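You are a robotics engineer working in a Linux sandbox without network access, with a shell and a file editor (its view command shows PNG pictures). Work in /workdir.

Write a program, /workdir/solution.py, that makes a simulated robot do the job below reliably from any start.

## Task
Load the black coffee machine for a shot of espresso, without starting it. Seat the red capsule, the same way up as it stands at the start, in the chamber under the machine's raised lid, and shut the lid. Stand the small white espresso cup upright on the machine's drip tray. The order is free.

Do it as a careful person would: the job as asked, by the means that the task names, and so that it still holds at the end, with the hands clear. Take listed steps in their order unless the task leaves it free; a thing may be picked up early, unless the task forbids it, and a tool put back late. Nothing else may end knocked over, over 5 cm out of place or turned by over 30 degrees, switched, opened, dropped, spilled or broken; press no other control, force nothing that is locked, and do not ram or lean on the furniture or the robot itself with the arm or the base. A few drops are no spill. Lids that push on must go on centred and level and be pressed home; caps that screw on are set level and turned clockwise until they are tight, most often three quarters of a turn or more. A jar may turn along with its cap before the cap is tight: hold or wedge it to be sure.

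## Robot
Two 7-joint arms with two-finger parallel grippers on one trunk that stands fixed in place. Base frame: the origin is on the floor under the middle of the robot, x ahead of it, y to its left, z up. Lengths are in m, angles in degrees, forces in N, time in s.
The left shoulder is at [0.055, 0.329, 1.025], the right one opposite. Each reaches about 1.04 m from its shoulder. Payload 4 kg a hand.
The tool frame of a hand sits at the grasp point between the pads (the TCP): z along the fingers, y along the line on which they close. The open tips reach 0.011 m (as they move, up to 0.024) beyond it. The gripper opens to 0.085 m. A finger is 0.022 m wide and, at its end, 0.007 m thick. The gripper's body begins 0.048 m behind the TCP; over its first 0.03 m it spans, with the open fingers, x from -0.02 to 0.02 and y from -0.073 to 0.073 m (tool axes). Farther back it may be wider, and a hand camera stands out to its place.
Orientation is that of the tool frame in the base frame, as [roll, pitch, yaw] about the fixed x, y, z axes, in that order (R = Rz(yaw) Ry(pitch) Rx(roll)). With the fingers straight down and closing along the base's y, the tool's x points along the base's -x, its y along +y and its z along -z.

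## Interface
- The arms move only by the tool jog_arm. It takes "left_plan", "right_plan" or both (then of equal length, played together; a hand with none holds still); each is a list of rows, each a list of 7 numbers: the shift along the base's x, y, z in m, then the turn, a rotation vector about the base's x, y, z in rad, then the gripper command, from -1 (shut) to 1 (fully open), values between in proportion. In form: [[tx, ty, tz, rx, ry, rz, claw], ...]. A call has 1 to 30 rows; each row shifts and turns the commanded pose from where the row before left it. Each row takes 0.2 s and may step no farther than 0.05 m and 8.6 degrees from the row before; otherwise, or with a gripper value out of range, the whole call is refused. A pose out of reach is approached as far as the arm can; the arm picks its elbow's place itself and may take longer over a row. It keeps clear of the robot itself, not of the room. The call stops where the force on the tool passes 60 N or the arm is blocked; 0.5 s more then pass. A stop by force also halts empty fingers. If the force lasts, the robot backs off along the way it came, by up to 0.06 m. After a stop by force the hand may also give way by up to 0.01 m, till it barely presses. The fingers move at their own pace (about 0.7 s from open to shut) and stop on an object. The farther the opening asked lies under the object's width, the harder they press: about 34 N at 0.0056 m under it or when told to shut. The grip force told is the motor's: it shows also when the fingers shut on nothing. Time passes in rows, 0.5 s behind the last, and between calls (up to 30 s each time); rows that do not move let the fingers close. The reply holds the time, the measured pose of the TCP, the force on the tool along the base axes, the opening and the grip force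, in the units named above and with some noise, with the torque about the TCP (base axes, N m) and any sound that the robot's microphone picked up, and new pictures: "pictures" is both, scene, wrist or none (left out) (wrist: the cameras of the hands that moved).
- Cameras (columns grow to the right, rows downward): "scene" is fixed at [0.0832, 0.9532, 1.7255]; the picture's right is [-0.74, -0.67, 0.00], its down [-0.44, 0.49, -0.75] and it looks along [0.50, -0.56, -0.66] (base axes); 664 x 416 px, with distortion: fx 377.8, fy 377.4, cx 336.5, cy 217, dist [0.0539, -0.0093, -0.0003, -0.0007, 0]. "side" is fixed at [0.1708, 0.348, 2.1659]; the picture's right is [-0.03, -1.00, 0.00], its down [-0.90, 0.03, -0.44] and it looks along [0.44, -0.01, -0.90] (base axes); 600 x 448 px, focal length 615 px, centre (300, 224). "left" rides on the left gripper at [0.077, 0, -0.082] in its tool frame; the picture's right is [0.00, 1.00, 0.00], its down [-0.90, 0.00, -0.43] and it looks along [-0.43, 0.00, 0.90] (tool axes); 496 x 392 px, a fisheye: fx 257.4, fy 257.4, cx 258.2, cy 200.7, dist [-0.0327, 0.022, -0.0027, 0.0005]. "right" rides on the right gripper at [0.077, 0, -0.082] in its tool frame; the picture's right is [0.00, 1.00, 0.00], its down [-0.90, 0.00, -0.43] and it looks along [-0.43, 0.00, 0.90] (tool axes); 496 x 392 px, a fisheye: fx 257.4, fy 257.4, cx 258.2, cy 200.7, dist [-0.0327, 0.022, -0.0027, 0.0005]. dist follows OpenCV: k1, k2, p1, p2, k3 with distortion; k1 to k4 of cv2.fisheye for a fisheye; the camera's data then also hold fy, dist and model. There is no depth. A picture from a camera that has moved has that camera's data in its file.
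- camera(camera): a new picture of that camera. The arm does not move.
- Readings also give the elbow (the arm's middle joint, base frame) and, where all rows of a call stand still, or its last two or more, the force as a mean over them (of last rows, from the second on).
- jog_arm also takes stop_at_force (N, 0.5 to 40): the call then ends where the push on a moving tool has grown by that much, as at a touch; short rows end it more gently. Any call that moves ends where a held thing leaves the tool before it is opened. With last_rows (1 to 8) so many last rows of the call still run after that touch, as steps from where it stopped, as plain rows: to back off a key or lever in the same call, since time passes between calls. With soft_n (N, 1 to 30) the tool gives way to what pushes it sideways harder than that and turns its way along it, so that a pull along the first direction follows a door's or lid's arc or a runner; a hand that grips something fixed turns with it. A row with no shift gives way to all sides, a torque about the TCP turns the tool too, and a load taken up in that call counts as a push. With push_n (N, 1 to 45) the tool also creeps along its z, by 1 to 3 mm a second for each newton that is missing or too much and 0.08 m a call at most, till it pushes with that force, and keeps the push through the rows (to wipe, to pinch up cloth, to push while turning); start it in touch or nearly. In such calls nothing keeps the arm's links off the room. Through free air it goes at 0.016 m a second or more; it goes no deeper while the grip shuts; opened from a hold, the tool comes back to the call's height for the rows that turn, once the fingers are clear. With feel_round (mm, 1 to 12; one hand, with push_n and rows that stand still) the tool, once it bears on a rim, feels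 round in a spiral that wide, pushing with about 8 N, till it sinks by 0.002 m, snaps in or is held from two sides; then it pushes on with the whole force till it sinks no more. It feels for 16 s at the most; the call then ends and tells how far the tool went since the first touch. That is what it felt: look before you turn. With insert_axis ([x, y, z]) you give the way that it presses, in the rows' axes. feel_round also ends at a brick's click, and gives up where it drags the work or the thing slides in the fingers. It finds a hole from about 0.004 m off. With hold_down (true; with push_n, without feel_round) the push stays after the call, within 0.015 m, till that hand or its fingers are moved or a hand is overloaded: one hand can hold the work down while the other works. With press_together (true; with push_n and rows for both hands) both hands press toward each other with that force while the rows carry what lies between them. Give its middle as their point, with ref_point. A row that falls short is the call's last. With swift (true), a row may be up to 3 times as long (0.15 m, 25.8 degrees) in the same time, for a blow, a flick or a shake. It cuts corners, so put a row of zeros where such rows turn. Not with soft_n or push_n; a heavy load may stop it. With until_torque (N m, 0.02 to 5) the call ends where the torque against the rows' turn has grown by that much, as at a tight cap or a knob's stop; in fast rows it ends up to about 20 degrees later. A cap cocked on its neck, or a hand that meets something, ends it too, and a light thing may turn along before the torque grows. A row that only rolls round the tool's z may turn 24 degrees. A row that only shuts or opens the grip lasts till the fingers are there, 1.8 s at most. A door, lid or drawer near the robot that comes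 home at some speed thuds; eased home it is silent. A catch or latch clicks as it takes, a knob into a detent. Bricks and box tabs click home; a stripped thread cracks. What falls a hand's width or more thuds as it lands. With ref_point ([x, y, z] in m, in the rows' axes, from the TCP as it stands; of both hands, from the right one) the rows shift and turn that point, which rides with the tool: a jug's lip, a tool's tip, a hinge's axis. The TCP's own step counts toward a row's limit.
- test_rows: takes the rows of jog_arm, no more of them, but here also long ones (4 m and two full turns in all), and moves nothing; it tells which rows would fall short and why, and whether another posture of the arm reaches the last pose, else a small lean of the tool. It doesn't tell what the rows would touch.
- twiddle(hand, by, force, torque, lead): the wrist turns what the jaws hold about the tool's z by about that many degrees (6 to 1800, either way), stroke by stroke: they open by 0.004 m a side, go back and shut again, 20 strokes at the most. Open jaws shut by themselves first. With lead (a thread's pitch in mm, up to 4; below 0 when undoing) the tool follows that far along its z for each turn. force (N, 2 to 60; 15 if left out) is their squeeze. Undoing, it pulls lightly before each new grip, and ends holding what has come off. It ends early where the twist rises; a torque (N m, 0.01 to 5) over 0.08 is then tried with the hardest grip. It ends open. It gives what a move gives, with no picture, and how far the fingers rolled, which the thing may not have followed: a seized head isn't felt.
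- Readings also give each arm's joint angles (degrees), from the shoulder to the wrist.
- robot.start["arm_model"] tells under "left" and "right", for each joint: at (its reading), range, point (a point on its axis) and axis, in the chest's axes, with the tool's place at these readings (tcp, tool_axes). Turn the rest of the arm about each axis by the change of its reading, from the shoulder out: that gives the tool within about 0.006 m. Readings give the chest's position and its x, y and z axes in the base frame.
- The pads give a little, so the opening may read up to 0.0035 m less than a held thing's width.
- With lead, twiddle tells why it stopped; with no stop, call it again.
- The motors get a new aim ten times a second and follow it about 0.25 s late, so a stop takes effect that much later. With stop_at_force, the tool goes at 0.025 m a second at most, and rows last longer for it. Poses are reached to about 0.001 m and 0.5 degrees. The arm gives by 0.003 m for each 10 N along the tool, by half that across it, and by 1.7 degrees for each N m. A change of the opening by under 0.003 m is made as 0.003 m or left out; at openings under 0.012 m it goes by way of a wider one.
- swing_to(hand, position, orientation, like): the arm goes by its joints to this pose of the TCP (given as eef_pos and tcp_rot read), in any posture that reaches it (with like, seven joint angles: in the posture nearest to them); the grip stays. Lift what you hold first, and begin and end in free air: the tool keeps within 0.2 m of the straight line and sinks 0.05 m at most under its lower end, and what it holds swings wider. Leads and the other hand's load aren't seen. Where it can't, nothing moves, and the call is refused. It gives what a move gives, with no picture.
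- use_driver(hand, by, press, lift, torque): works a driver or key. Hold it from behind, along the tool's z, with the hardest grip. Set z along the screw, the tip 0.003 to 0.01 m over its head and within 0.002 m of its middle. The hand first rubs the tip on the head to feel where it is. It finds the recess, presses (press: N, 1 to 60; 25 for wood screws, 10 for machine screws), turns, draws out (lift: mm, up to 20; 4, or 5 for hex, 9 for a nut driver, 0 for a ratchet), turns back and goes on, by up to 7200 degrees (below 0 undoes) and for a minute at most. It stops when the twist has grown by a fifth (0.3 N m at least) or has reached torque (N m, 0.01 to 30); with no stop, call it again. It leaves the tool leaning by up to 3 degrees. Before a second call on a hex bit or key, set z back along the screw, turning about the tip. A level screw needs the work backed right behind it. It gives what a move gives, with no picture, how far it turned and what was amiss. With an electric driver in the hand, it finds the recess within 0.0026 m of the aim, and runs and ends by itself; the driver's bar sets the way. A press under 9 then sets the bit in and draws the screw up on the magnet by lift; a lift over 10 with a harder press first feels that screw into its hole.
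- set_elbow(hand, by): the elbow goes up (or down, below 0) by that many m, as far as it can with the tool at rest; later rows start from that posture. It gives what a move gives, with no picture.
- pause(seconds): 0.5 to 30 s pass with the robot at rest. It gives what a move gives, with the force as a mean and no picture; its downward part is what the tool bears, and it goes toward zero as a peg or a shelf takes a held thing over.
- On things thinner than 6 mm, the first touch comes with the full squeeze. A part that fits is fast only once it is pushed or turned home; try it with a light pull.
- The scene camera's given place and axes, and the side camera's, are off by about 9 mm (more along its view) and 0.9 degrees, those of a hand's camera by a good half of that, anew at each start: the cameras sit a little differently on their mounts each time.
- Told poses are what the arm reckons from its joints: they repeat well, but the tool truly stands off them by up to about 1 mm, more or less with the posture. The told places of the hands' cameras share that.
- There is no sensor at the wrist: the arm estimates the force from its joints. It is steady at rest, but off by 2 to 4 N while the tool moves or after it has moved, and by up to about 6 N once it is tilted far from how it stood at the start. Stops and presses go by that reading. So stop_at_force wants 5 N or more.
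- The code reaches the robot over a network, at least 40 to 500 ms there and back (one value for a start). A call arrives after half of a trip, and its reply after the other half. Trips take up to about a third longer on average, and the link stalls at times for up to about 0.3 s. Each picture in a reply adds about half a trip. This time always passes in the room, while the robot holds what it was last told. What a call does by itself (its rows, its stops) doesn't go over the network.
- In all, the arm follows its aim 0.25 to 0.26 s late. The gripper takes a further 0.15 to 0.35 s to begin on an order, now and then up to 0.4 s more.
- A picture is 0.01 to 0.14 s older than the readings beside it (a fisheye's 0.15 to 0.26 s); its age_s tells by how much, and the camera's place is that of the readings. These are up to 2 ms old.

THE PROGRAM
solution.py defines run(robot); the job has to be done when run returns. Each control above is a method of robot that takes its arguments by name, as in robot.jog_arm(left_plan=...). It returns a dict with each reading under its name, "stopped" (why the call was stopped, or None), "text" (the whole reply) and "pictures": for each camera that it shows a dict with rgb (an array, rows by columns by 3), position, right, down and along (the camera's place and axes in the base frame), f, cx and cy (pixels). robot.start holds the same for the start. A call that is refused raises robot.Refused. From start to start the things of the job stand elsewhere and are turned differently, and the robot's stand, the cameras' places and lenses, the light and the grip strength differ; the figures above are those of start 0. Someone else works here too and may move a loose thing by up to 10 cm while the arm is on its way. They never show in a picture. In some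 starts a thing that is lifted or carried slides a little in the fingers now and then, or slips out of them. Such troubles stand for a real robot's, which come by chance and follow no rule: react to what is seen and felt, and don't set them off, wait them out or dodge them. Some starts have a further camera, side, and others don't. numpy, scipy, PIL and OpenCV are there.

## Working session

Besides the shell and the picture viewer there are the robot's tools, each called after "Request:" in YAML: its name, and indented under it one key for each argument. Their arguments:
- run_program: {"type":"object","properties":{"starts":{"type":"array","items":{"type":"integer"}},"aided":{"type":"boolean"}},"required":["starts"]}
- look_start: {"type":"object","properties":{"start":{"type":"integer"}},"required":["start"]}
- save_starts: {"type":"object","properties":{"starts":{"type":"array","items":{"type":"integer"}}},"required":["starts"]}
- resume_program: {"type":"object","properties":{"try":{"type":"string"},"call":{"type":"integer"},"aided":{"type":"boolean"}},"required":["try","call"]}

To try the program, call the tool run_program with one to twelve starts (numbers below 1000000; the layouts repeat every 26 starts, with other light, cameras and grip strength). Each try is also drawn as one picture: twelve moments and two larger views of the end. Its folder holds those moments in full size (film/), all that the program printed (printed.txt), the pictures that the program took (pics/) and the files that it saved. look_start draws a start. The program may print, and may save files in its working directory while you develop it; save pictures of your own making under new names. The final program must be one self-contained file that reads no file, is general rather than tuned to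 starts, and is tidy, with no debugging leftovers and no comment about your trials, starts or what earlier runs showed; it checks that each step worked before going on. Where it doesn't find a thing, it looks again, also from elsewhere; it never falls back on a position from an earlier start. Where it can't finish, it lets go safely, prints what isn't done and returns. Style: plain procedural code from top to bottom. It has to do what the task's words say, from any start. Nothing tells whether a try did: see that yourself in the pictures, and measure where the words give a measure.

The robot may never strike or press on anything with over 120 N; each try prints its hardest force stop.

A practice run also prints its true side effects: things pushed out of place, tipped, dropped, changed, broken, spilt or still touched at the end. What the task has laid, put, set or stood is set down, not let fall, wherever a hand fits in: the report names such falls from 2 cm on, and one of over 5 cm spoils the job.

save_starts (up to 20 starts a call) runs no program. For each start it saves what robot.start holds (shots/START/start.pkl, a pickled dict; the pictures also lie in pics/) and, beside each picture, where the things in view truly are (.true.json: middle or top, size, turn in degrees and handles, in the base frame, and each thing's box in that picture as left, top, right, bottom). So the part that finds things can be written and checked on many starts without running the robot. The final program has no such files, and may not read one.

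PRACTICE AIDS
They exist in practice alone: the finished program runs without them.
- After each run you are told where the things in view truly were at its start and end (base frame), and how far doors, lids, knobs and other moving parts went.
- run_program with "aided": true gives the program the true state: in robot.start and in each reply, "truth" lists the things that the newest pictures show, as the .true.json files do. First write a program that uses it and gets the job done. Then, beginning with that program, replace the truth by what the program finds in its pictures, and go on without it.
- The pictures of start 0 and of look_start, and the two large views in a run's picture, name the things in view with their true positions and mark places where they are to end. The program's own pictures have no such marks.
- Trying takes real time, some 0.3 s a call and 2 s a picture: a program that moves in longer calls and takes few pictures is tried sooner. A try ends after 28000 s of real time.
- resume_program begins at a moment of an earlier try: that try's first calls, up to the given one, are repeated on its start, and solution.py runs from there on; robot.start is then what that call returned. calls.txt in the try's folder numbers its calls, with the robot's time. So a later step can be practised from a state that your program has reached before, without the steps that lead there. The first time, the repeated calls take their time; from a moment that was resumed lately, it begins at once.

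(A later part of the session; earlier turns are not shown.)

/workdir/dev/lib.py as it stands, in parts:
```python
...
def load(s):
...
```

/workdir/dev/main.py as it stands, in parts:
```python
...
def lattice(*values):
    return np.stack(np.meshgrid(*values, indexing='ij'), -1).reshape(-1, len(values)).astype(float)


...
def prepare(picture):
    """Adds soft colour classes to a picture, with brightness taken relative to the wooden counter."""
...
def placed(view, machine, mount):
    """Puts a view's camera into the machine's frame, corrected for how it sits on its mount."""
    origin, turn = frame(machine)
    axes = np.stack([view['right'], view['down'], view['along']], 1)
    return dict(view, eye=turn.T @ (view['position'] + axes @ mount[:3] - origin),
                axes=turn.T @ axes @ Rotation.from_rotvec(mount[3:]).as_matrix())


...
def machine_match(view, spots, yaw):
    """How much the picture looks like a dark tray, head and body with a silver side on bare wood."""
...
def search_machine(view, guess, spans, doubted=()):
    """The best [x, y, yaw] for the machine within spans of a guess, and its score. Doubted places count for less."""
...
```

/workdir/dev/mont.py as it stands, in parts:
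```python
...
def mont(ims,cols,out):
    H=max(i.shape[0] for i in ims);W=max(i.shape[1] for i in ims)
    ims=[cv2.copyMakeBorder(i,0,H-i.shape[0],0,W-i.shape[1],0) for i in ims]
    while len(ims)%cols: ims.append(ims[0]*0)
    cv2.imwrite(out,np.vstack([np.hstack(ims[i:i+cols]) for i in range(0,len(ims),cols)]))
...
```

Request:
run_program:
  starts: [276,524,550,614,1,5,11,15,603,21]
  aided: true

```text
start 276: the program ran to its end; ended at 29 s after 14 calls; force stops 0; side effects: none; picture: runs/045_start276/film.png
truly, at the start (base frame, m): coffee capsule middle [0.715, 0.467, 0.933], turned -119.0 degrees; capsule chamber top [0.821, 0.33, 1.11], turned 0.0 degrees; capsule lid middle [0.857, 0.33, 1.195], turned to 62.0 degrees (shut 0.0, open 80.0); espresso cup middle [0.626, 0.175, 0.949], turned 5.0 degrees; coffee machine drip tray top [0.812, 0.33, 0.936], turned 0.0 degrees; hob two zone key middle [0.624, -0.325, 0.926], slid to -0.0 (shut 0.0, open 0.002); hob three zone key middle [0.624, -0.365, 0.926], slid to -0.0 (shut 0.0, open 0.002); hob one zone key middle [0.624, -0.285, 0.926], slid to -0.0 (shut 0.0, open 0.002); hob four zone key middle [0.624, -0.405, 0.926], slid to -0.0 (shut 0.0, open 0.002); hob plus key middle [0.624, -0.225, 0.926], slid to -0.0 (shut 0.0, open 0.002); coffee capsule middle [0.645, 0.27, 0.933], turned 0.0 degrees; hob minus key middle [0.624, -0.185, 0.926], slid to -0.0 (shut 0.0, open 0.002); oven temperature dial middle [0.564, -0.425, 0.82], turned to 0.0 degrees (shut 0.0, open 260.0); hob power key middle [0.624, -0.145, 0.926], slid to -0.0 (shut 0.0, open 0.002); oven mode dial middle [0.564, -0.085, 0.82], turned to 0.0 degrees (shut 0.0, open 270.0)
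truly, at the end (base frame, m): coffee capsule middle [0.715, 0.467, 0.933], turned -119.0 degrees; capsule chamber top [0.821, 0.33, 1.11], turned 0.0 degrees; capsule lid middle [0.857, 0.33, 1.195], turned to 62.0 degrees (shut 0.0, open 80.0); espresso cup middle [0.626, 0.175, 0.949], turned 5.0 degrees; coffee machine drip tray top [0.812, 0.33, 0.936], turned 0.0 degrees; hob plus key middle [0.624, -0.225, 0.926], slid to -0.0 (shut 0.0, open 0.002); hob one zone key middle [0.624, -0.285, 0.926], slid to -0.0 (shut 0.0, open 0.002); hob minus key middle [0.624, -0.185, 0.926], slid to -0.0 (shut 0.0, open 0.002); hob two zone key middle [0.624, -0.325, 0.926], slid to -0.0 (shut 0.0, open 0.002); hob power key middle [0.624, -0.145, 0.926], slid to -0.0 (shut 0.0, open 0.002); hob three zone key middle [0.624, -0.365, 0.926], slid to -0.0 (shut 0.0, open 0.002); hob four zone key middle [0.624, -0.405, 0.926], slid to -0.0 (shut 0.0, open 0.002); coffee capsule middle [0.645, 0.27, 0.933], turned 0.0 degrees; oven mode dial middle [0.564, -0.085, 0.82], turned to 0.0 degrees (shut 0.0, open 270.0); oven temperature dial middle [0.564, -0.425, 0.82], turned to 0.0 degrees (shut 0.0, open 260.0); hood speed two key middle [0.678, -0.2, 1.611], slid to -0.0 (shut 0.0, open 0.002)
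truly, parts that move: capsule lid turns from 0 (shut) to 80 (open) degrees: 62 at the start, 62 to 62 on the way, 62 at the end; hob two zone key slides from 0 (shut) to 2 (open) mm: -0 at the start, -0 to -0 on the way, -0 at the end; hob three zone key slides from 0 (shut) to 2 (open) mm: -0 at the start, -0 to -0 on the way, -0 at the end; hob one zone key slides from 0 (shut) to 2 (open) mm: -0 at the start, -0 to -0 on the way, -0 at the end; hob four zone key slides from 0 (shut) to 2 (open) mm: -0 at the start, -0 to -0 on the way, -0 at the end; hob plus key slides from 0 (shut) to 2 (open) mm: -0 at the start, -0 to -0 on the way, -0 at the end; hob minus key slides from 0 (shut) to 2 (open) mm: -0 at the start, -0 to -0 on the way, -0 at the end; oven temperature dial turns from 0 (shut) to 260 (open) degrees: 0 at the start, 0 to 0 on the way, 0 at the end

start 524: the program ran to its end; ended at 31 s after 14 calls; force stops 0; side effects: none; picture: runs/045_start524/film.png
truly, at the start (base frame, m): coffee capsule middle [0.568, 0.402, 0.933], turned -13.0 degrees; capsule chamber top [0.821, 0.33, 1.11], turned 0.0 degrees; capsule lid middle [0.857, 0.33, 1.195], turned to 62.0 degrees (shut 0.0, open 80.0); espresso cup middle [0.603, 0.156, 0.949], turned -28.0 degrees; coffee machine drip tray top [0.812, 0.33, 0.936], turned 0.0 degrees; hob two zone key middle [0.624, -0.325, 0.926], slid to -0.0 (shut 0.0, open 0.002); hob three zone key middle [0.624, -0.365, 0.926], slid to -0.0 (shut 0.0, open 0.002); hob one zone key middle [0.624, -0.285, 0.926], slid to -0.0 (shut 0.0, open 0.002); hob four zone key middle [0.624, -0.405, 0.926], slid to -0.0 (shut 0.0, open 0.002); hob plus key middle [0.624, -0.225, 0.926], slid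 to -0.0 (shut 0.0, open 0.002); coffee capsule middle [0.645, 0.27, 0.933], turned 0.0 degrees; hob minus key middle [0.624, -0.185, 0.926], slid to -0.0 (shut 0.0, open 0.002); oven temperature dial middle [0.564, -0.425, 0.82], turned to 0.0 degrees (shut 0.0, open 260.0); hob power key middle [0.624, -0.145, 0.926], slid to -0.0 (shut 0.0, open 0.002); oven mode dial middle [0.564, -0.085, 0.82], turned to 0.0 degrees (shut 0.0, open 270.0)
truly, at the end (base frame, m): coffee capsule middle [0.568, 0.402, 0.933], turned -13.0 degrees; capsule chamber top [0.821, 0.33, 1.11], turned 0.0 degrees; capsule lid middle [0.857, 0.33, 1.195], turned to 62.0 degrees (shut 0.0, open 80.0); espresso cup middle [0.603, 0.156, 0.949], turned -28.0 degrees; coffee machine drip tray top [0.812, 0.33, 0.936], turned 0.0 degrees; hob plus key middle [0.624, -0.225, 0.926], slid to -0.0 (shut 0.0, open 0.002); hob one zone key middle [0.624, -0.285, 0.926], slid to -0.0 (shut 0.0, open 0.002); hob minus key middle [0.624, -0.185, 0.926], slid to -0.0 (shut 0.0, open 0.002); hob two zone key middle [0.624, -0.325, 0.926], slid to -0.0 (shut 0.0, open 0.002); hob power key middle [0.624, -0.145, 0.926], slid to -0.0 (shut 0.0, open 0.002); hob three zone key middle [0.624, -0.365, 0.926], slid to -0.0 (shut 0.0, open 0.002); hob four zone key middle [0.624, -0.405, 0.926], slid to -0.0 (shut 0.0, open 0.002); coffee capsule middle [0.645, 0.27, 0.933], turned 0.0 degrees; oven mode dial middle [0.564, -0.085, 0.82], turned to 0.0 degrees (shut 0.0, open 270.0); oven temperature dial middle [0.564, -0.425, 0.82], turned to 0.0 degrees (shut 0.0, open 260.0)
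truly, parts that move: capsule lid turns from 0 (shut) to 80 (open) degrees: 62 at the start, 62 to 62 on the way, 62 at the end; hob two zone key slides from 0 (shut) to 2 (open) mm: -0 at the start, -0 to -0 on the way, -0 at the end; hob three zone key slides from 0 (shut) to 2 (open) mm: -0 at the start, -0 to -0 on the way, -0 at the end; hob one zone key slides from 0 (shut) to 2 (open) mm: -0 at the start, -0 to -0 on the way, -0 at the end; hob four zone key slides from 0 (shut) to 2 (open) mm: -0 at the start, -0 to -0 on the way, -0 at the end; hob plus key slides from 0 (shut) to 2 (open) mm: -0 at the start, -0 to -0 on the way, -0 at the end; hob minus key slides from 0 (shut) to 2 (open) mm: -0 at the start, -0 to -0 on the way, -0 at the end; oven temperature dial turns from 0 (shut) to 260 (open) degrees: 0 at the start, 0 to 0 on the way, 0 at the end

start 550: the program ran to its end; ended at 28 s after 14 calls; force stops 0; side effects: none; picture: runs/045_start550/film.png
truly, at the start (base frame, m): coffee capsule middle [0.568, 0.402, 0.933], turned -13.0 degrees; capsule chamber top [0.821, 0.33, 1.11], turned 0.0 degrees; capsule lid middle [0.857, 0.33, 1.195], turned to 62.0 degrees (shut 0.0, open 80.0); espresso cup middle [0.603, 0.156, 0.949], turned -28.0 degrees; coffee machine drip tray top [0.812, 0.33, 0.936], turned 0.0 degrees; hob two zone key middle [0.624, -0.325, 0.926], slid to -0.0 (shut 0.0, open 0.002); hob three zone key middle [0.624, -0.365, 0.926], slid to -0.0 (shut 0.0, open 0.002); hob one zone key middle [0.624, -0.285, 0.926], slid to -0.0 (shut 0.0, open 0.002); hob four zone key middle [0.624, -0.405, 0.926], slid to -0.0 (shut 0.0, open 0.002); hob plus key middle [0.624, -0.225, 0.926], slid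 to -0.0 (shut 0.0, open 0.002); coffee capsule middle [0.645, 0.27, 0.933], turned 0.0 degrees; hob minus key middle [0.624, -0.185, 0.926], slid to -0.0 (shut 0.0, open 0.002); oven temperature dial middle [0.564, -0.425, 0.82], turned to 0.0 degrees (shut 0.0, open 260.0); hob power key middle [0.624, -0.145, 0.926], slid to -0.0 (shut 0.0, open 0.002); oven mode dial middle [0.564, -0.085, 0.82], turned to 0.0 degrees (shut 0.0, open 270.0)
truly, at the end (base frame, m): coffee capsule middle [0.568, 0.402, 0.933], turned -13.0 degrees; capsule chamber top [0.821, 0.33, 1.11], turned 0.0 degrees; capsule lid middle [0.857, 0.33, 1.195], turned to 62.0 degrees (shut 0.0, open 80.0); espresso cup middle [0.603, 0.156, 0.949], turned -28.0 degrees; coffee machine drip tray top [0.812, 0.33, 0.936], turned 0.0 degrees; hob plus key middle [0.624, -0.225, 0.926], slid to -0.0 (shut 0.0, open 0.002); hob one zone key middle [0.624, -0.285, 0.926], slid to -0.0 (shut 0.0, open 0.002); hob minus key middle [0.624, -0.185, 0.926], slid to -0.0 (shut 0.0, open 0.002); hob two zone key middle [0.624, -0.325, 0.926], slid to -0.0 (shut 0.0, open 0.002); hob power key middle [0.624, -0.145, 0.926], slid to -0.0 (shut 0.0, open 0.002); hob three zone key middle [0.624, -0.365, 0.926], slid to -0.0 (shut 0.0, open 0.002); hob four zone key middle [0.624, -0.405, 0.926], slid to -0.0 (shut 0.0, open 0.002); coffee capsule middle [0.645, 0.27, 0.933], turned 0.0 degrees; oven mode dial middle [0.564, -0.085, 0.82], turned to 0.0 degrees (shut 0.0, open 270.0); oven temperature dial middle [0.564, -0.425, 0.82], turned to 0.0 degrees (shut 0.0, open 260.0)
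truly, parts that move: capsule lid turns from 0 (shut) to 80 (open) degrees: 62 at the start, 62 to 62 on the way, 62 at the end; hob two zone key slides from 0 (shut) to 2 (open) mm: -0 at the start, -0 to -0 on the way, -0 at the end; hob three zone key slides from 0 (shut) to 2 (open) mm: -0 at the start, -0 to -0 on the way, -0 at the end; hob one zone key slides from 0 (shut) to 2 (open) mm: -0 at the start, -0 to -0 on the way, -0 at the end; hob four zone key slides from 0 (shut) to 2 (open) mm: -0 at the start, -0 to -0 on the way, -0 at the end; hob plus key slides from 0 (shut) to 2 (open) mm: -0 at the start, -0 to -0 on the way, -0 at the end; hob minus key slides from 0 (shut) to 2 (open) mm: -0 at the start, -0 to -0 on the way, -0 at the end; oven temperature dial turns from 0 (shut) to 260 (open) degrees: 0 at the start, 0 to 0 on the way, 0 at the end

start 614: the program ran to its end; ended at 29 s after 14 calls; force stops 0; side effects: none; picture: runs/045_start614/film.png
truly, at the start (base frame, m): coffee capsule middle [0.715, 0.467, 0.933], turned -119.0 degrees; capsule chamber top [0.821, 0.33, 1.11], turned 0.0 degrees; capsule lid middle [0.857, 0.33, 1.195], turned to 62.0 degrees (shut 0.0, open 80.0); espresso cup middle [0.626, 0.175, 0.949], turned 5.0 degrees; coffee machine drip tray top [0.812, 0.33, 0.936], turned 0.0 degrees; hob two zone key middle [0.624, -0.325, 0.926], slid to -0.0 (shut 0.0, open 0.002); hob three zone key middle [0.624, -0.365, 0.926], slid to -0.0 (shut 0.0, open 0.002); hob one zone key middle [0.624, -0.285, 0.926], slid to -0.0 (shut 0.0, open 0.002); hob four zone key middle [0.624, -0.405, 0.926], slid to -0.0 (shut 0.0, open 0.002); hob plus key middle [0.624, -0.225, 0.926], slid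 to -0.0 (shut 0.0, open 0.002); coffee capsule middle [0.645, 0.27, 0.933], turned 0.0 degrees; hob minus key middle [0.624, -0.185, 0.926], slid to -0.0 (shut 0.0, open 0.002); oven temperature dial middle [0.564, -0.425, 0.82], turned to 0.0 degrees (shut 0.0, open 260.0); hob power key middle [0.624, -0.145, 0.926], slid to -0.0 (shut 0.0, open 0.002); oven mode dial middle [0.564, -0.085, 0.82], turned to 0.0 degrees (shut 0.0, open 270.0)
truly, at the end (base frame, m): coffee capsule middle [0.715, 0.467, 0.933], turned -119.0 degrees; capsule chamber top [0.821, 0.33, 1.11], turned 0.0 degrees; capsule lid middle [0.857, 0.33, 1.195], turned to 62.0 degrees (shut 0.0, open 80.0); espresso cup middle [0.626, 0.175, 0.949], turned 5.0 degrees; coffee machine drip tray top [0.812, 0.33, 0.936], turned 0.0 degrees; hob plus key middle [0.624, -0.225, 0.926], slid to -0.0 (shut 0.0, open 0.002); hob one zone key middle [0.624, -0.285, 0.926], slid to -0.0 (shut 0.0, open 0.002); hob minus key middle [0.624, -0.185, 0.926], slid to -0.0 (shut 0.0, open 0.002); hob two zone key middle [0.624, -0.325, 0.926], slid to -0.0 (shut 0.0, open 0.002); hob power key middle [0.624, -0.145, 0.926], slid to -0.0 (shut 0.0, open 0.002); hob three zone key middle [0.624, -0.365, 0.926], slid to -0.0 (shut 0.0, open 0.002); coffee capsule middle [0.645, 0.27, 0.933], turned 0.0 degrees; oven mode dial middle [0.564, -0.085, 0.82], turned to 0.0 degrees (shut 0.0, open 270.0); hood speed three key middle [0.678, -0.235, 1.611], slid to -0.0 (shut 0.0, open 0.002); oven temperature dial middle [0.564, -0.425, 0.82], turned to 0.0 degrees (shut 0.0, open 260.0); hood speed two key middle [0.678, -0.2, 1.611], slid to -0.0 (shut 0.0, open 0.002)
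truly, parts that move: capsule lid turns from 0 (shut) to 80 (open) degrees: 62 at the start, 62 to 62 on the way, 62 at the end; hob two zone key slides from 0 (shut) to 2 (open) mm: -0 at the start, -0 to -0 on the way, -0 at the end; hob three zone key slides from 0 (shut) to 2 (open) mm: -0 at the start, -0 to -0 on the way, -0 at the end; hob one zone key slides from 0 (shut) to 2 (open) mm: -0 at the start, -0 to -0 on the way, -0 at the end; hob four zone key slides from 0 (shut) to 2 (open) mm: -0 at the start, -0 to -0 on the way, -0 at the end; hob plus key slides from 0 (shut) to 2 (open) mm: -0 at the start, -0 to -0 on the way, -0 at the end; hob minus key slides from 0 (shut) to 2 (open) mm: -0 at the start, -0 to -0 on the way, -0 at the end; oven temperature dial turns from 0 (shut) to 260 (open) degrees: 0 at the start, 0 to 0 on the way, 0 at the end

start 1: the program ran to its end; ended at 31 s after 14 calls; force stops 0; side effects: none; picture: runs/045_start1/film.png
truly, at the start (base frame, m): coffee capsule middle [0.8, -0.276, 0.933], turned -109.0 degrees; capsule chamber top [0.849, -0.453, 1.11], turned -45.0 degrees; capsule lid middle [0.874, -0.478, 1.195], turned to 62.0 degrees (shut 0.0, open 80.0); espresso cup middle [0.571, -0.556, 0.949], turned -52.0 degrees; coffee machine drip tray top [0.843, -0.447, 0.936], turned -45.0 degrees; coffee capsule middle [0.682, -0.371, 0.933], turned -45.0 degrees; hob power key middle [0.374, -0.65, 0.926], slid to -0.0 (shut 0.0, open 0.002); oven mode dial middle [0.374, -0.565, 0.82], turned to 0.0 degrees (shut 0.0, open 270.0); hob minus key middle [0.346, -0.678, 0.926], slid to -0.0 (shut 0.0, open 0.002); hob plus key middle [0.317, -0.706, 0.926], slid to -0.0 (shut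 0.0, open 0.002); used capsule pot middle [0.739, -0.534, 0.995], turned -45.0 degrees
truly, at the end (base frame, m): coffee capsule middle [0.8, -0.276, 0.933], turned -109.0 degrees; capsule chamber top [0.849, -0.453, 1.11], turned -45.0 degrees; capsule lid middle [0.874, -0.478, 1.195], turned to 62.0 degrees (shut 0.0, open 80.0); espresso cup middle [0.571, -0.556, 0.949], turned -52.0 degrees; coffee machine drip tray top [0.843, -0.447, 0.936], turned -45.0 degrees; coffee capsule middle [0.682, -0.371, 0.933], turned -45.0 degrees; hob power key middle [0.374, -0.65, 0.926], slid to -0.0 (shut 0.0, open 0.002); hob minus key middle [0.346, -0.678, 0.926], slid to -0.0 (shut 0.0, open 0.002)
truly, parts that move: capsule lid turns from 0 (shut) to 80 (open) degrees: 62 at the start, 62 to 62 on the way, 62 at the end; hob power key slides from 0 (shut) to 2 (open) mm: -0 at the start, -0 to -0 on the way, -0 at the end; oven mode dial turns from 0 (shut) to 270 (open) degrees: 0 at the start, 0 to 0 on the way, 0 at the end; hob minus key slides from 0 (shut) to 2 (open) mm: -0 at the start, -0 to -0 on the way, -0 at the end; hob plus key slides from 0 (shut) to 2 (open) mm: -0 at the start, -0 to -0 on the way, -0 at the end

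start 5: the program ran to its end; ended at 32 s after 14 calls; force stops 0; side effects: none; picture: runs/045_start5/film.png
truly, at the start (base frame, m): coffee capsule middle [0.704, -0.105, 0.933], turned -105.0 degrees; capsule chamber top [0.849, -0.312, 1.11], turned -45.0 degrees; capsule lid middle [0.874, -0.337, 1.195], turned to 62.0 degrees (shut 0.0, open 80.0); espresso cup middle [0.549, -0.331, 0.949], turned 21.0 degrees; coffee machine drip tray top [0.843, -0.305, 0.936], turned -45.0 degrees; hob power key middle [0.374, -0.508, 0.926], slid to -0.0 (shut 0.0, open 0.002); hob minus key middle [0.346, -0.537, 0.926], slid to -0.0 (shut 0.0, open 0.002); hob plus key middle [0.317, -0.565, 0.926], slid to -0.0 (shut 0.0, open 0.002); oven mode dial middle [0.374, -0.423, 0.82], turned to 0.0 degrees (shut 0.0, open 270.0); hob one zone key middle [0.275, -0.607, 0.926], slid to -0.0 (shut 0.0, open 0.002); coffee capsule middle [0.682, -0.23, 0.933], turned -45.0 degrees; hob two zone key middle [0.247, -0.636, 0.926], slid to -0.0 (shut 0.0, open 0.002); used capsule pot middle [0.739, -0.392, 0.995], turned -45.0 degrees; hob three zone key middle [0.218, -0.664, 0.926], slid to -0.0 (shut 0.0, open 0.002); hob four zone key middle [0.19, -0.692, 0.926], slid to -0.0 (shut 0.0, open 0.002)
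truly, at the end (base frame, m): coffee capsule middle [0.704, -0.105, 0.933], turned -105.0 degrees; capsule chamber top [0.849, -0.312, 1.11], turned -45.0 degrees; capsule lid middle [0.874, -0.337, 1.195], turned to 62.0 degrees (shut 0.0, open 80.0); espresso cup middle [0.549, -0.331, 0.949], turned 21.0 degrees; coffee machine drip tray top [0.843, -0.305, 0.936], turned -45.0 degrees; hob power key middle [0.374, -0.508, 0.926], slid to -0.0 (shut 0.0, open 0.002); hob minus key middle [0.346, -0.537, 0.926], slid to -0.0 (shut 0.0, open 0.002); hob plus key middle [0.317, -0.565, 0.926], slid to -0.0 (shut 0.0, open 0.002); oven mode dial middle [0.374, -0.423, 0.82], turned to 0.0 degrees (shut 0.0, open 270.0); hob one zone key middle [0.275, -0.607, 0.926], slid to -0.0 (shut 0.0, open 0.002); coffee capsule middle [0.682, -0.23, 0.933], turned -45.0 degrees; used capsule pot middle [0.739, -0.392, 0.995], turned -45.0 degrees; hob two zone key middle [0.247, -0.636, 0.926], slid to -0.0 (shut 0.0, open 0.002)
truly, parts that move: capsule lid turns from 0 (shut) to 80 (open) degrees: 62 at the start, 62 to 62 on the way, 62 at the end; hob power key slides from 0 (shut) to 2 (open) mm: -0 at the start, -0 to -0 on the way, -0 at the end; hob minus key slides from 0 (shut) to 2 (open) mm: -0 at the start, -0 to -0 on the way, -0 at the end; hob plus key slides from 0 (shut) to 2 (open) mm: -0 at the start, -0 to -0 on the way, -0 at the end; oven mode dial turns from 0 (shut) to 270 (open) degrees: 0 at the start, 0 to 0 on the way, 0 at the end; hob one zone key slides from 0 (shut) to 2 (open) mm: -0 at the start, -0 to -0 on the way, -0 at the end; hob two zone key slides from 0 (shut) to 2 (open) mm: -0 at the start, -0 to -0 on the way, -0 at the end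; hob three zone key slides from 0 (shut) to 2 (open) mm: -0 at the start, -0 to -0 on the way, -0 at the end

start 11: the program ran to its end; ended at 32 s after 14 calls; force stops 0; side effects: none; picture: runs/045_start11/film.png
truly, at the start (base frame, m): coffee capsule middle [0.784, -0.185, 0.933], turned 167.0 degrees; capsule chamber top [0.814, -0.347, 1.11], turned -45.0 degrees; capsule lid middle [0.839, -0.372, 1.195], turned to 62.0 degrees (shut 0.0, open 80.0); espresso cup middle [0.575, -0.385, 0.949], turned -61.0 degrees; coffee machine drip tray top [0.808, -0.341, 0.936], turned -45.0 degrees; hob power key middle [0.339, -0.544, 0.926], slid to -0.0 (shut 0.0, open 0.002); hob minus key middle [0.31, -0.572, 0.926], slid to -0.0 (shut 0.0, open 0.002); oven mode dial middle [0.338, -0.459, 0.82], turned to 0.0 degrees (shut 0.0, open 270.0); coffee capsule middle [0.647, -0.265, 0.933], turned -45.0 degrees; hob plus key middle [0.282, -0.6, 0.926], slid to -0.0 (shut 0.0, open 0.002); used capsule pot middle [0.704, -0.428, 0.995], turned -45.0 degrees; hob one zone key middle [0.24, -0.643, 0.926], slid to -0.0 (shut 0.0, open 0.002); hob two zone key middle [0.211, -0.671, 0.926], slid to -0.0 (shut 0.0, open 0.002)
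truly, at the end (base frame, m): coffee capsule middle [0.784, -0.185, 0.933], turned 167.0 degrees; capsule chamber top [0.814, -0.347, 1.11], turned -45.0 degrees; capsule lid middle [0.839, -0.372, 1.195], turned to 62.0 degrees (shut 0.0, open 80.0); espresso cup middle [0.575, -0.385, 0.949], turned -61.0 degrees; coffee machine drip tray top [0.808, -0.341, 0.936], turned -45.0 degrees; hob power key middle [0.339, -0.544, 0.926], slid to -0.0 (shut 0.0, open 0.002); hob minus key middle [0.31, -0.572, 0.926], slid to -0.0 (shut 0.0, open 0.002); coffee capsule middle [0.647, -0.265, 0.933], turned -45.0 degrees; hob plus key middle [0.282, -0.6, 0.926], slid to -0.0 (shut 0.0, open 0.002); used capsule pot middle [0.704, -0.428, 0.995], turned -45.0 degrees; oven mode dial middle [0.338, -0.459, 0.82], turned to 0.0 degrees (shut 0.0, open 270.0); hob one zone key middle [0.24, -0.643, 0.926], slid to -0.0 (shut 0.0, open 0.002)
truly, parts that move: capsule lid turns from 0 (shut) to 80 (open) degrees: 62 at the start, 62 to 62 on the way, 62 at the end; hob power key slides from 0 (shut) to 2 (open) mm: -0 at the start, -0 to -0 on the way, -0 at the end; hob minus key slides from 0 (shut) to 2 (open) mm: -0 at the start, -0 to -0 on the way, -0 at the end; oven mode dial turns from 0 (shut) to 270 (open) degrees: 0 at the start, 0 to 0 on the way, 0 at the end; hob plus key slides from 0 (shut) to 2 (open) mm: -0 at the start, -0 to -0 on the way, -0 at the end; hob one zone key slides from 0 (shut) to 2 (open) mm: -0 at the start, -0 to -0 on the way, -0 at the end; hob two zone key slides from 0 (shut) to 2 (open) mm: -0 at the start, -0 to -0 on the way, -0 at the end

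start 15: the program ran to its end; ended at 34 s after 14 calls; force stops 0; side effects: none; picture: runs/045_start15/film.png
truly, at the start (base frame, m): coffee capsule middle [0.675, -0.204, 0.933], turned -114.0 degrees; capsule chamber top [0.779, -0.383, 1.11], turned -45.0 degrees; capsule lid middle [0.804, -0.408, 1.195], turned to 62.0 degrees (shut 0.0, open 80.0); espresso cup middle [0.528, -0.515, 0.949], turned -74.0 degrees; coffee machine drip tray top [0.772, -0.376, 0.936], turned -45.0 degrees; coffee capsule middle [0.612, -0.301, 0.933], turned -45.0 degrees; hob power key middle [0.303, -0.579, 0.926], slid to -0.0 (shut 0.0, open 0.002); used capsule pot middle [0.668, -0.463, 0.995], turned -45.0 degrees; hob minus key middle [0.275, -0.607, 0.926], slid to -0.0 (shut 0.0, open 0.002); oven mode dial middle [0.303, -0.494, 0.82], turned to 0.0 degrees (shut 0.0, open 270.0); hob plus key middle [0.247, -0.636, 0.926], slid to -0.0 (shut 0.0, open 0.002); hob one zone key middle [0.204, -0.678, 0.926], slid to -0.0 (shut 0.0, open 0.002); kitchen roll middle [0.728, -0.587, 1.04], turned -45.0 degrees
truly, at the end (base frame, m): coffee capsule middle [0.675, -0.204, 0.933], turned -114.0 degrees; capsule chamber top [0.779, -0.383, 1.11], turned -45.0 degrees; capsule lid middle [0.804, -0.408, 1.195], turned to 62.0 degrees (shut 0.0, open 80.0); espresso cup middle [0.528, -0.515, 0.949], turned -74.0 degrees; coffee machine drip tray top [0.772, -0.376, 0.936], turned -45.0 degrees; coffee capsule middle [0.612, -0.301, 0.933], turned -45.0 degrees; hob power key middle [0.303, -0.579, 0.926], slid to -0.0 (shut 0.0, open 0.002); used capsule pot middle [0.668, -0.463, 0.995], turned -45.0 degrees; hob minus key middle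 [0.275, -0.607, 0.926], slid to -0.0 (shut 0.0, open 0.002); oven mode dial middle [0.303, -0.494, 0.82], turned to 0.0 degrees (shut 0.0, open 270.0); tap spout middle [0.846, 0.451, 1.192], turned to 0.0 degrees (shut 0.0, open 60.0); hob plus key middle [0.247, -0.636, 0.926], slid to -0.0 (shut 0.0, open 0.002)
truly, parts that move: capsule lid turns from 0 (shut) to 80 (open) degrees: 62 at the start, 62 to 62 on the way, 62 at the end; hob power key slides from 0 (shut) to 2 (open) mm: -0 at the start, -0 to -0 on the way, -0 at the end; hob minus key slides from 0 (shut) to 2 (open) mm: -0 at the start, -0 to -0 on the way, -0 at the end; oven mode dial turns from 0 (shut) to 270 (open) degrees: 0 at the start, 0 to 0 on the way, 0 at the end; hob plus key slides from 0 (shut) to 2 (open) mm: -0 at the start, -0 to -0 on the way, -0 at the end; hob one zone key slides from 0 (shut) to 2 (open) mm: -0 at the start, -0 to -0 on the way, -0 at the end; coffee key slides from 0 (shut) to 2 (open) mm: -0 at the start, -0 to -0 on the way, -0 at the end; tap spout turns from 0 (shut) to 60 (open) degrees: 0 at the start, 0 to 0 on the way, 0 at the end

start 603: the program ran to its end; ended at 35 s after 14 calls; force stops 0; side effects: none; picture: runs/045_start603/film.png
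truly, at the start (base frame, m): coffee capsule middle [0.704, -0.105, 0.933], turned -105.0 degrees; capsule chamber top [0.849, -0.312, 1.11], turned -45.0 degrees; capsule lid middle [0.874, -0.337, 1.195], turned to 62.0 degrees (shut 0.0, open 80.0); espresso cup middle [0.549, -0.331, 0.949], turned 21.0 degrees; coffee machine drip tray top [0.843, -0.305, 0.936], turned -45.0 degrees; hob power key middle [0.374, -0.508, 0.926], slid to -0.0 (shut 0.0, open 0.002); hob minus key middle [0.346, -0.537, 0.926], slid to -0.0 (shut 0.0, open 0.002); hob plus key middle [0.317, -0.565, 0.926], slid to -0.0 (shut 0.0, open 0.002); oven mode dial middle [0.374, -0.423, 0.82], turned to 0.0 degrees (shut 0.0, open 270.0); hob one zone key middle [0.275, -0.607, 0.926], slid to -0.0 (shut 0.0, open 0.002); coffee capsule middle [0.682, -0.23, 0.933], turned -45.0 degrees; hob two zone key middle [0.247, -0.636, 0.926], slid to -0.0 (shut 0.0, open 0.002); used capsule pot middle [0.739, -0.392, 0.995], turned -45.0 degrees; hob three zone key middle [0.218, -0.664, 0.926], slid to -0.0 (shut 0.0, open 0.002); hob four zone key middle [0.19, -0.692, 0.926], slid to -0.0 (shut 0.0, open 0.002)
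truly, at the end (base frame, m): coffee capsule middle [0.704, -0.105, 0.933], turned -105.0 degrees; capsule chamber top [0.849, -0.312, 1.11], turned -45.0 degrees; capsule lid middle [0.874, -0.337, 1.195], turned to 62.0 degrees (shut 0.0, open 80.0); espresso cup middle [0.549, -0.331, 0.949], turned 21.0 degrees; coffee machine drip tray top [0.843, -0.305, 0.936], turned -45.0 degrees; hob power key middle [0.374, -0.508, 0.926], slid to -0.0 (shut 0.0, open 0.002); hob minus key middle [0.346, -0.537, 0.926], slid to -0.0 (shut 0.0, open 0.002); hob plus key middle [0.317, -0.565, 0.926], slid to -0.0 (shut 0.0, open 0.002); oven mode dial middle [0.374, -0.423, 0.82], turned to 0.0 degrees (shut 0.0, open 270.0); hob one zone key middle [0.275, -0.607, 0.926], slid to -0.0 (shut 0.0, open 0.002); coffee capsule middle [0.682, -0.23, 0.933], turned -45.0 degrees; used capsule pot middle [0.739, -0.392, 0.995], turned -45.0 degrees; hob two zone key middle [0.247, -0.636, 0.926], slid to -0.0 (shut 0.0, open 0.002)
truly, parts that move: capsule lid turns from 0 (shut) to 80 (open) degrees: 62 at the start, 62 to 62 on the way, 62 at the end; hob power key slides from 0 (shut) to 2 (open) mm: -0 at the start, -0 to -0 on the way, -0 at the end; hob minus key slides from 0 (shut) to 2 (open) mm: -0 at the start, -0 to -0 on the way, -0 at the end; hob plus key slides from 0 (shut) to 2 (open) mm: -0 at the start, -0 to -0 on the way, -0 at the end; oven mode dial turns from 0 (shut) to 270 (open) degrees: 0 at the start, 0 to 0 on the way, 0 at the end; hob one zone key slides from 0 (shut) to 2 (open) mm: -0 at the start, -0 to -0 on the way, -0 at the end; hob two zone key slides from 0 (shut) to 2 (open) mm: -0 at the start, -0 to -0 on the way, -0 at the end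; hob three zone key slides from 0 (shut) to 2 (open) mm: -0 at the start, -0 to -0 on the way, -0 at the end

start 21: the program ran to its end; ended at 30 s after 14 calls; force stops 0; side effects: none; picture: runs/045_start21/film.png
truly, at the start (base frame, m): coffee capsule middle [0.597, 0.428, 0.933], turned 106.0 degrees; capsule chamber top [0.821, 0.28, 1.11], turned 0.0 degrees; capsule lid middle [0.857, 0.28, 1.195], turned to 62.0 degrees (shut 0.0, open 80.0); espresso cup middle [0.576, 0.153, 0.949], turned -84.0 degrees; coffee machine drip tray top [0.812, 0.28, 0.936], turned 0.0 degrees; tap spout middle [0.279, 0.917, 1.192], turned to 0.0 degrees (shut 0.0, open 60.0); hob one zone key middle [0.624, -0.335, 0.926], slid to -0.0 (shut 0.0, open 0.002); hob two zone key middle [0.624, -0.375, 0.926], slid to -0.0 (shut 0.0, open 0.002); hob plus key middle [0.624, -0.275, 0.926], slid to -0.0 (shut 0.0, open 0.002); hob three zone key middle [0.624, -0.415, 0.926], slid to -0.0 (shut 0.0, open 0.002); hob minus key middle [0.624, -0.235, 0.926], slid to -0.0 (shut 0.0, open 0.002); hob four zone key middle [0.624, -0.455, 0.926], slid to -0.0 (shut 0.0, open 0.002); hob power key middle [0.624, -0.195, 0.926], slid to -0.0 (shut 0.0, open 0.002); hot tap middle [0.216, 0.995, 0.993], turned to 0.0 degrees (shut 0.0, open 85.0); oven temperature dial middle [0.564, -0.475, 0.82], turned to 0.0 degrees (shut 0.0, open 260.0); cold tap middle [0.343, 0.995, 0.993], turned to 0.0 degrees (shut 0.0, open 85.0)
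truly, at the end (base frame, m): coffee capsule middle [0.597, 0.428, 0.933], turned 106.0 degrees; capsule chamber top [0.821, 0.28, 1.11], turned 0.0 degrees; capsule lid middle [0.857, 0.28, 1.195], turned to 62.0 degrees (shut 0.0, open 80.0); espresso cup middle [0.576, 0.153, 0.949], turned -84.0 degrees; coffee machine drip tray top [0.812, 0.28, 0.936], turned 0.0 degrees; hob minus key middle [0.624, -0.235, 0.926], slid to -0.0 (shut 0.0, open 0.002); hob plus key middle [0.624, -0.275, 0.926], slid to -0.0 (shut 0.0, open 0.002); hob power key middle [0.624, -0.195, 0.926], slid to -0.0 (shut 0.0, open 0.002); hob one zone key middle [0.624, -0.335, 0.926], slid to -0.0 (shut 0.0, open 0.002); hob two zone key middle [0.624, -0.375, 0.926], slid to -0.0 (shut 0.0, open 0.002); hob three zone key middle [0.624, -0.415, 0.926], slid to -0.0 (shut 0.0, open 0.002); hob four zone key middle [0.624, -0.455, 0.926], slid to -0.0 (shut 0.0, open 0.002); oven mode dial middle [0.564, -0.135, 0.82], turned to 0.0 degrees (shut 0.0, open 270.0)
truly, parts that move: capsule lid turns from 0 (shut) to 80 (open) degrees: 62 at the start, 62 to 62 on the way, 62 at the end; tap spout turns from 0 (shut) to 60 (open) degrees: 0 at the start, 0 to 0 on the way, 0 at the end; hob one zone key slides from 0 (shut) to 2 (open) mm: -0 at the start, -0 to -0 on the way, -0 at the end; hob two zone key slides from 0 (shut) to 2 (open) mm: -0 at the start, -0 to -0 on the way, -0 at the end; hob plus key slides from 0 (shut) to 2 (open) mm: -0 at the start, -0 to -0 on the way, -0 at the end; hob three zone key slides from 0 (shut) to 2 (open) mm: -0 at the start, -0 to -0 on the way, -0 at the end; hob minus key slides from 0 (shut) to 2 (open) mm: -0 at the start, -0 to -0 on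 the way, -0 at the end; hob four zone key slides from 0 (shut) to 2 (open) mm: -0 at the start, -0 to -0 on the way, -0 at the end
```

```bash
cd /workdir && cat > dev/t30.py <<'EOF'
"""lookout pictures: score of the right guess against the best wrong one"""
import sys; sys.path[:0]=['/workdir/dev','/workdir']
import numpy as np, os, pickle, glob, cv2, re
np.set_printoptions(suppress=True, precision=2, linewidth=200)
from multiprocessing import Pool
import lib, mont
src=open('/workdir/dev/main.py').read(); S=type(sys)('S'); S.LOG=lambda *a:None; exec(src,S.__dict__)
def truth(n):
    d,T,R,o=lib.load(n%26); return o,np.degrees(np.arctan2(R[1,0],R[0,0]))
def maps(view):
    view=S.placed(view,np.zeros(3),np.zeros(6))
    xs,ys,yaws=[at+np.arange(-span,span+step/2,step) for at,span,step in zip([0.72,0,0],[0.42,0.9,80],[0.01,0.01,8])]
    spots=S.lattice(xs,ys,[0])
    return spots,yaws,np.array([S.machine_match(view,spots,y) for y in yaws])
def rate(pic,n):
    o,yaw=truth(n); spots,yaws,sc=maps(S.prepare(pic))
    ok=(np.linalg.norm(spots-o,axis=1)<0.06)[None]&(np.abs(yaws-yaw)<20)[:,None]
    i,j=np.unravel_index((sc*~ok).argmax(),sc.shape)
    g,s=S.search_machine(S.prepare(pic),*S.WITHIN_REACH)
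    return np.array([sc[ok].max(),sc[i,j],*(spots[j,:2]-o[:2]),yaws[i]-yaw]), np.r_[g-[*o[:2],yaw],s]
def one(d):
    n=int(d.split('start')[1])
    return n,[(p['hand'],*rate(p['pic'],n)) for p in pickle.load(open(d+'/pics.pkl','rb'))]
if __name__=='__main__':
    ds=sorted(glob.glob('runs/045_start*'))
    for n,r in Pool(2).map(one,ds):
        for h,a,b in r: print(n,h[0],a,b)
    ims=[p['pic']['rgb'][:,:,::-1] for n in (276,1,15) for p in pickle.load(open(f'runs/045_start{n}/pics.pkl','rb'))]
    mont.mont(ims,4,'dev/z.png')
EOF
python3 dev/t30.py; grep -h "move False" runs/045_start*/log.txt | head
```

```text
1 r [ 1.    0.4   0.21  0.17 45.  ] [ 0.    0.01 -0.35  1.  ]
1 r [ 0.69  0.42  0.2   0.16 53.  ] [-0.01  0.02  1.24  0.76]
1 l [ 0.    0.3   0.19  0.17 -3.  ] [0.2  0.16 3.48 0.32]
1 l [  0.95   0.43   0.    -0.03 -35.  ] [-0.   -0.02  2.16  1.  ]
11 r [ 0.52  0.53  0.2   0.16 77.  ] [ 0.2   0.15 73.48  0.55]
11 r [ 0.87  0.42  0.2   0.17 69.  ] [ 0.    0.   -1.89  1.  ]
11 l [ 0.    0.36  0.23  0.16 13.  ] [0.21 0.17 9.97 0.36]
11 l [ 0.86  0.37  0.23  0.17 13.  ] [ 0.   -0.01  3.68  0.98]
15 r [ 1.    0.44  0.21  0.15 69.  ] [ 0.01  0.   -0.25  1.  ]
15 r [ 0.7   0.41  0.22  0.16 53.  ] [0.01 0.   2.07 0.7 ]
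15 l [0.   0.41 0.21 0.16 5.  ] [0.21 0.16 3.66 0.42]
15 l [  0.91   0.41   0.    -0.02 -35.  ] [ 0.   -0.01  1.76  1.  ]
21 l [ 0.7   0.29  0.04  0.27 72.  ] [0.   0.01 0.11 0.7 ]
21 l [ 0.69  0.28  0.03  0.27 24.  ] [0.01 0.   2.58 0.7 ]
21 r [ 0.02  0.07 -0.16 -0.54  0.  ] [-0.17 -0.54 -7.13  0.1 ]
21 r [ 0.1   0.6   0.04  0.24 72.  ] [ 0.04  0.24 72.4   0.65]
276 l [ 0.7   0.33  0.02  0.   24.  ] [ 0.  -0.   3.   0.7]
276 l [ 0.7   0.42  0.03  0.26 24.  ] [ 0.   -0.    2.97  0.7 ]
276 r [ 0.    0.09 -0.18 -0.55 -8.  ] [-0.18 -0.57 -5.49  0.09]
276 r [ 0.07  0.61  0.03  0.23 72.  ] [ 0.03  0.23 71.3   0.66]
5 r [ 0.39  0.55  0.2   0.14 77.  ] [ 0.2   0.14 71.8   0.55]
5 r [ 0.97  0.44  0.2   0.15 69.  ] [0.   0.   0.48 1.  ]
5 l [ 0.07  0.31  0.22  0.17 13.  ] [ 0.21  0.18 12.77  0.35]
5 l [ 0.66  0.29  0.22  0.18 13.  ] [ 0.    0.   -2.21  0.68]
524 l [ 0.7   0.29  0.01  0.01 24.  ] [-0.    0.01  2.16  0.7 ]
524 l [ 0.7   0.38  0.03  0.26 40.  ] [-0.    0.01  2.06  0.7 ]
524 r [ 0.    0.07 -0.16 -0.7   0.  ] [-0.17 -0.69 -7.47  0.09]
524 r [ 0.08  0.57  0.03  0.25 72.  ] [ 0.03  0.25 72.82  0.6 ]
550 l [ 0.68  0.32  0.02  0.27 56.  ] [-0.    0.01  1.56  0.7 ]
550 l [ 0.69  0.41  0.04  0.26 40.  ] [0.   0.01 1.17 0.7 ]
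550 r [ 0.    0.07 -0.17 -0.69  0.  ] [-0.17 -0.69 -4.78  0.09]
550 r [ 0.08  0.56  0.03  0.23 72.  ] [ 0.03  0.24 70.7   0.61]
603 r [ 0.34  0.56  0.21  0.15 77.  ] [ 0.21  0.16 71.06  0.59]
603 r [ 0.77  0.43  0.2   0.15 69.  ] [0.   0.01 1.76 1.  ]
603 l [ 0.01  0.3   0.21  0.17 13.  ] [ 0.21  0.18 13.25  0.35]
603 l [  0.67   0.32  -0.01  -0.01 -35.  ] [-0.   -0.   -1.68  0.7 ]
614 l [ 0.7   0.28  0.01  0.26 56.  ] [-0.01  0.    2.6   0.7 ]
614 l [ 0.7   0.37  0.03  0.26 40.  ] [-0.01  0.    1.88  0.7 ]
614 r [  0.     0.08   0.28  -0.27 -48.  ] [  0.28  -0.27 -49.18   0.08]
614 r [ 0.07  0.54  0.02  0.23 72.  ] [ 0.02  0.23 70.88  0.61]
```

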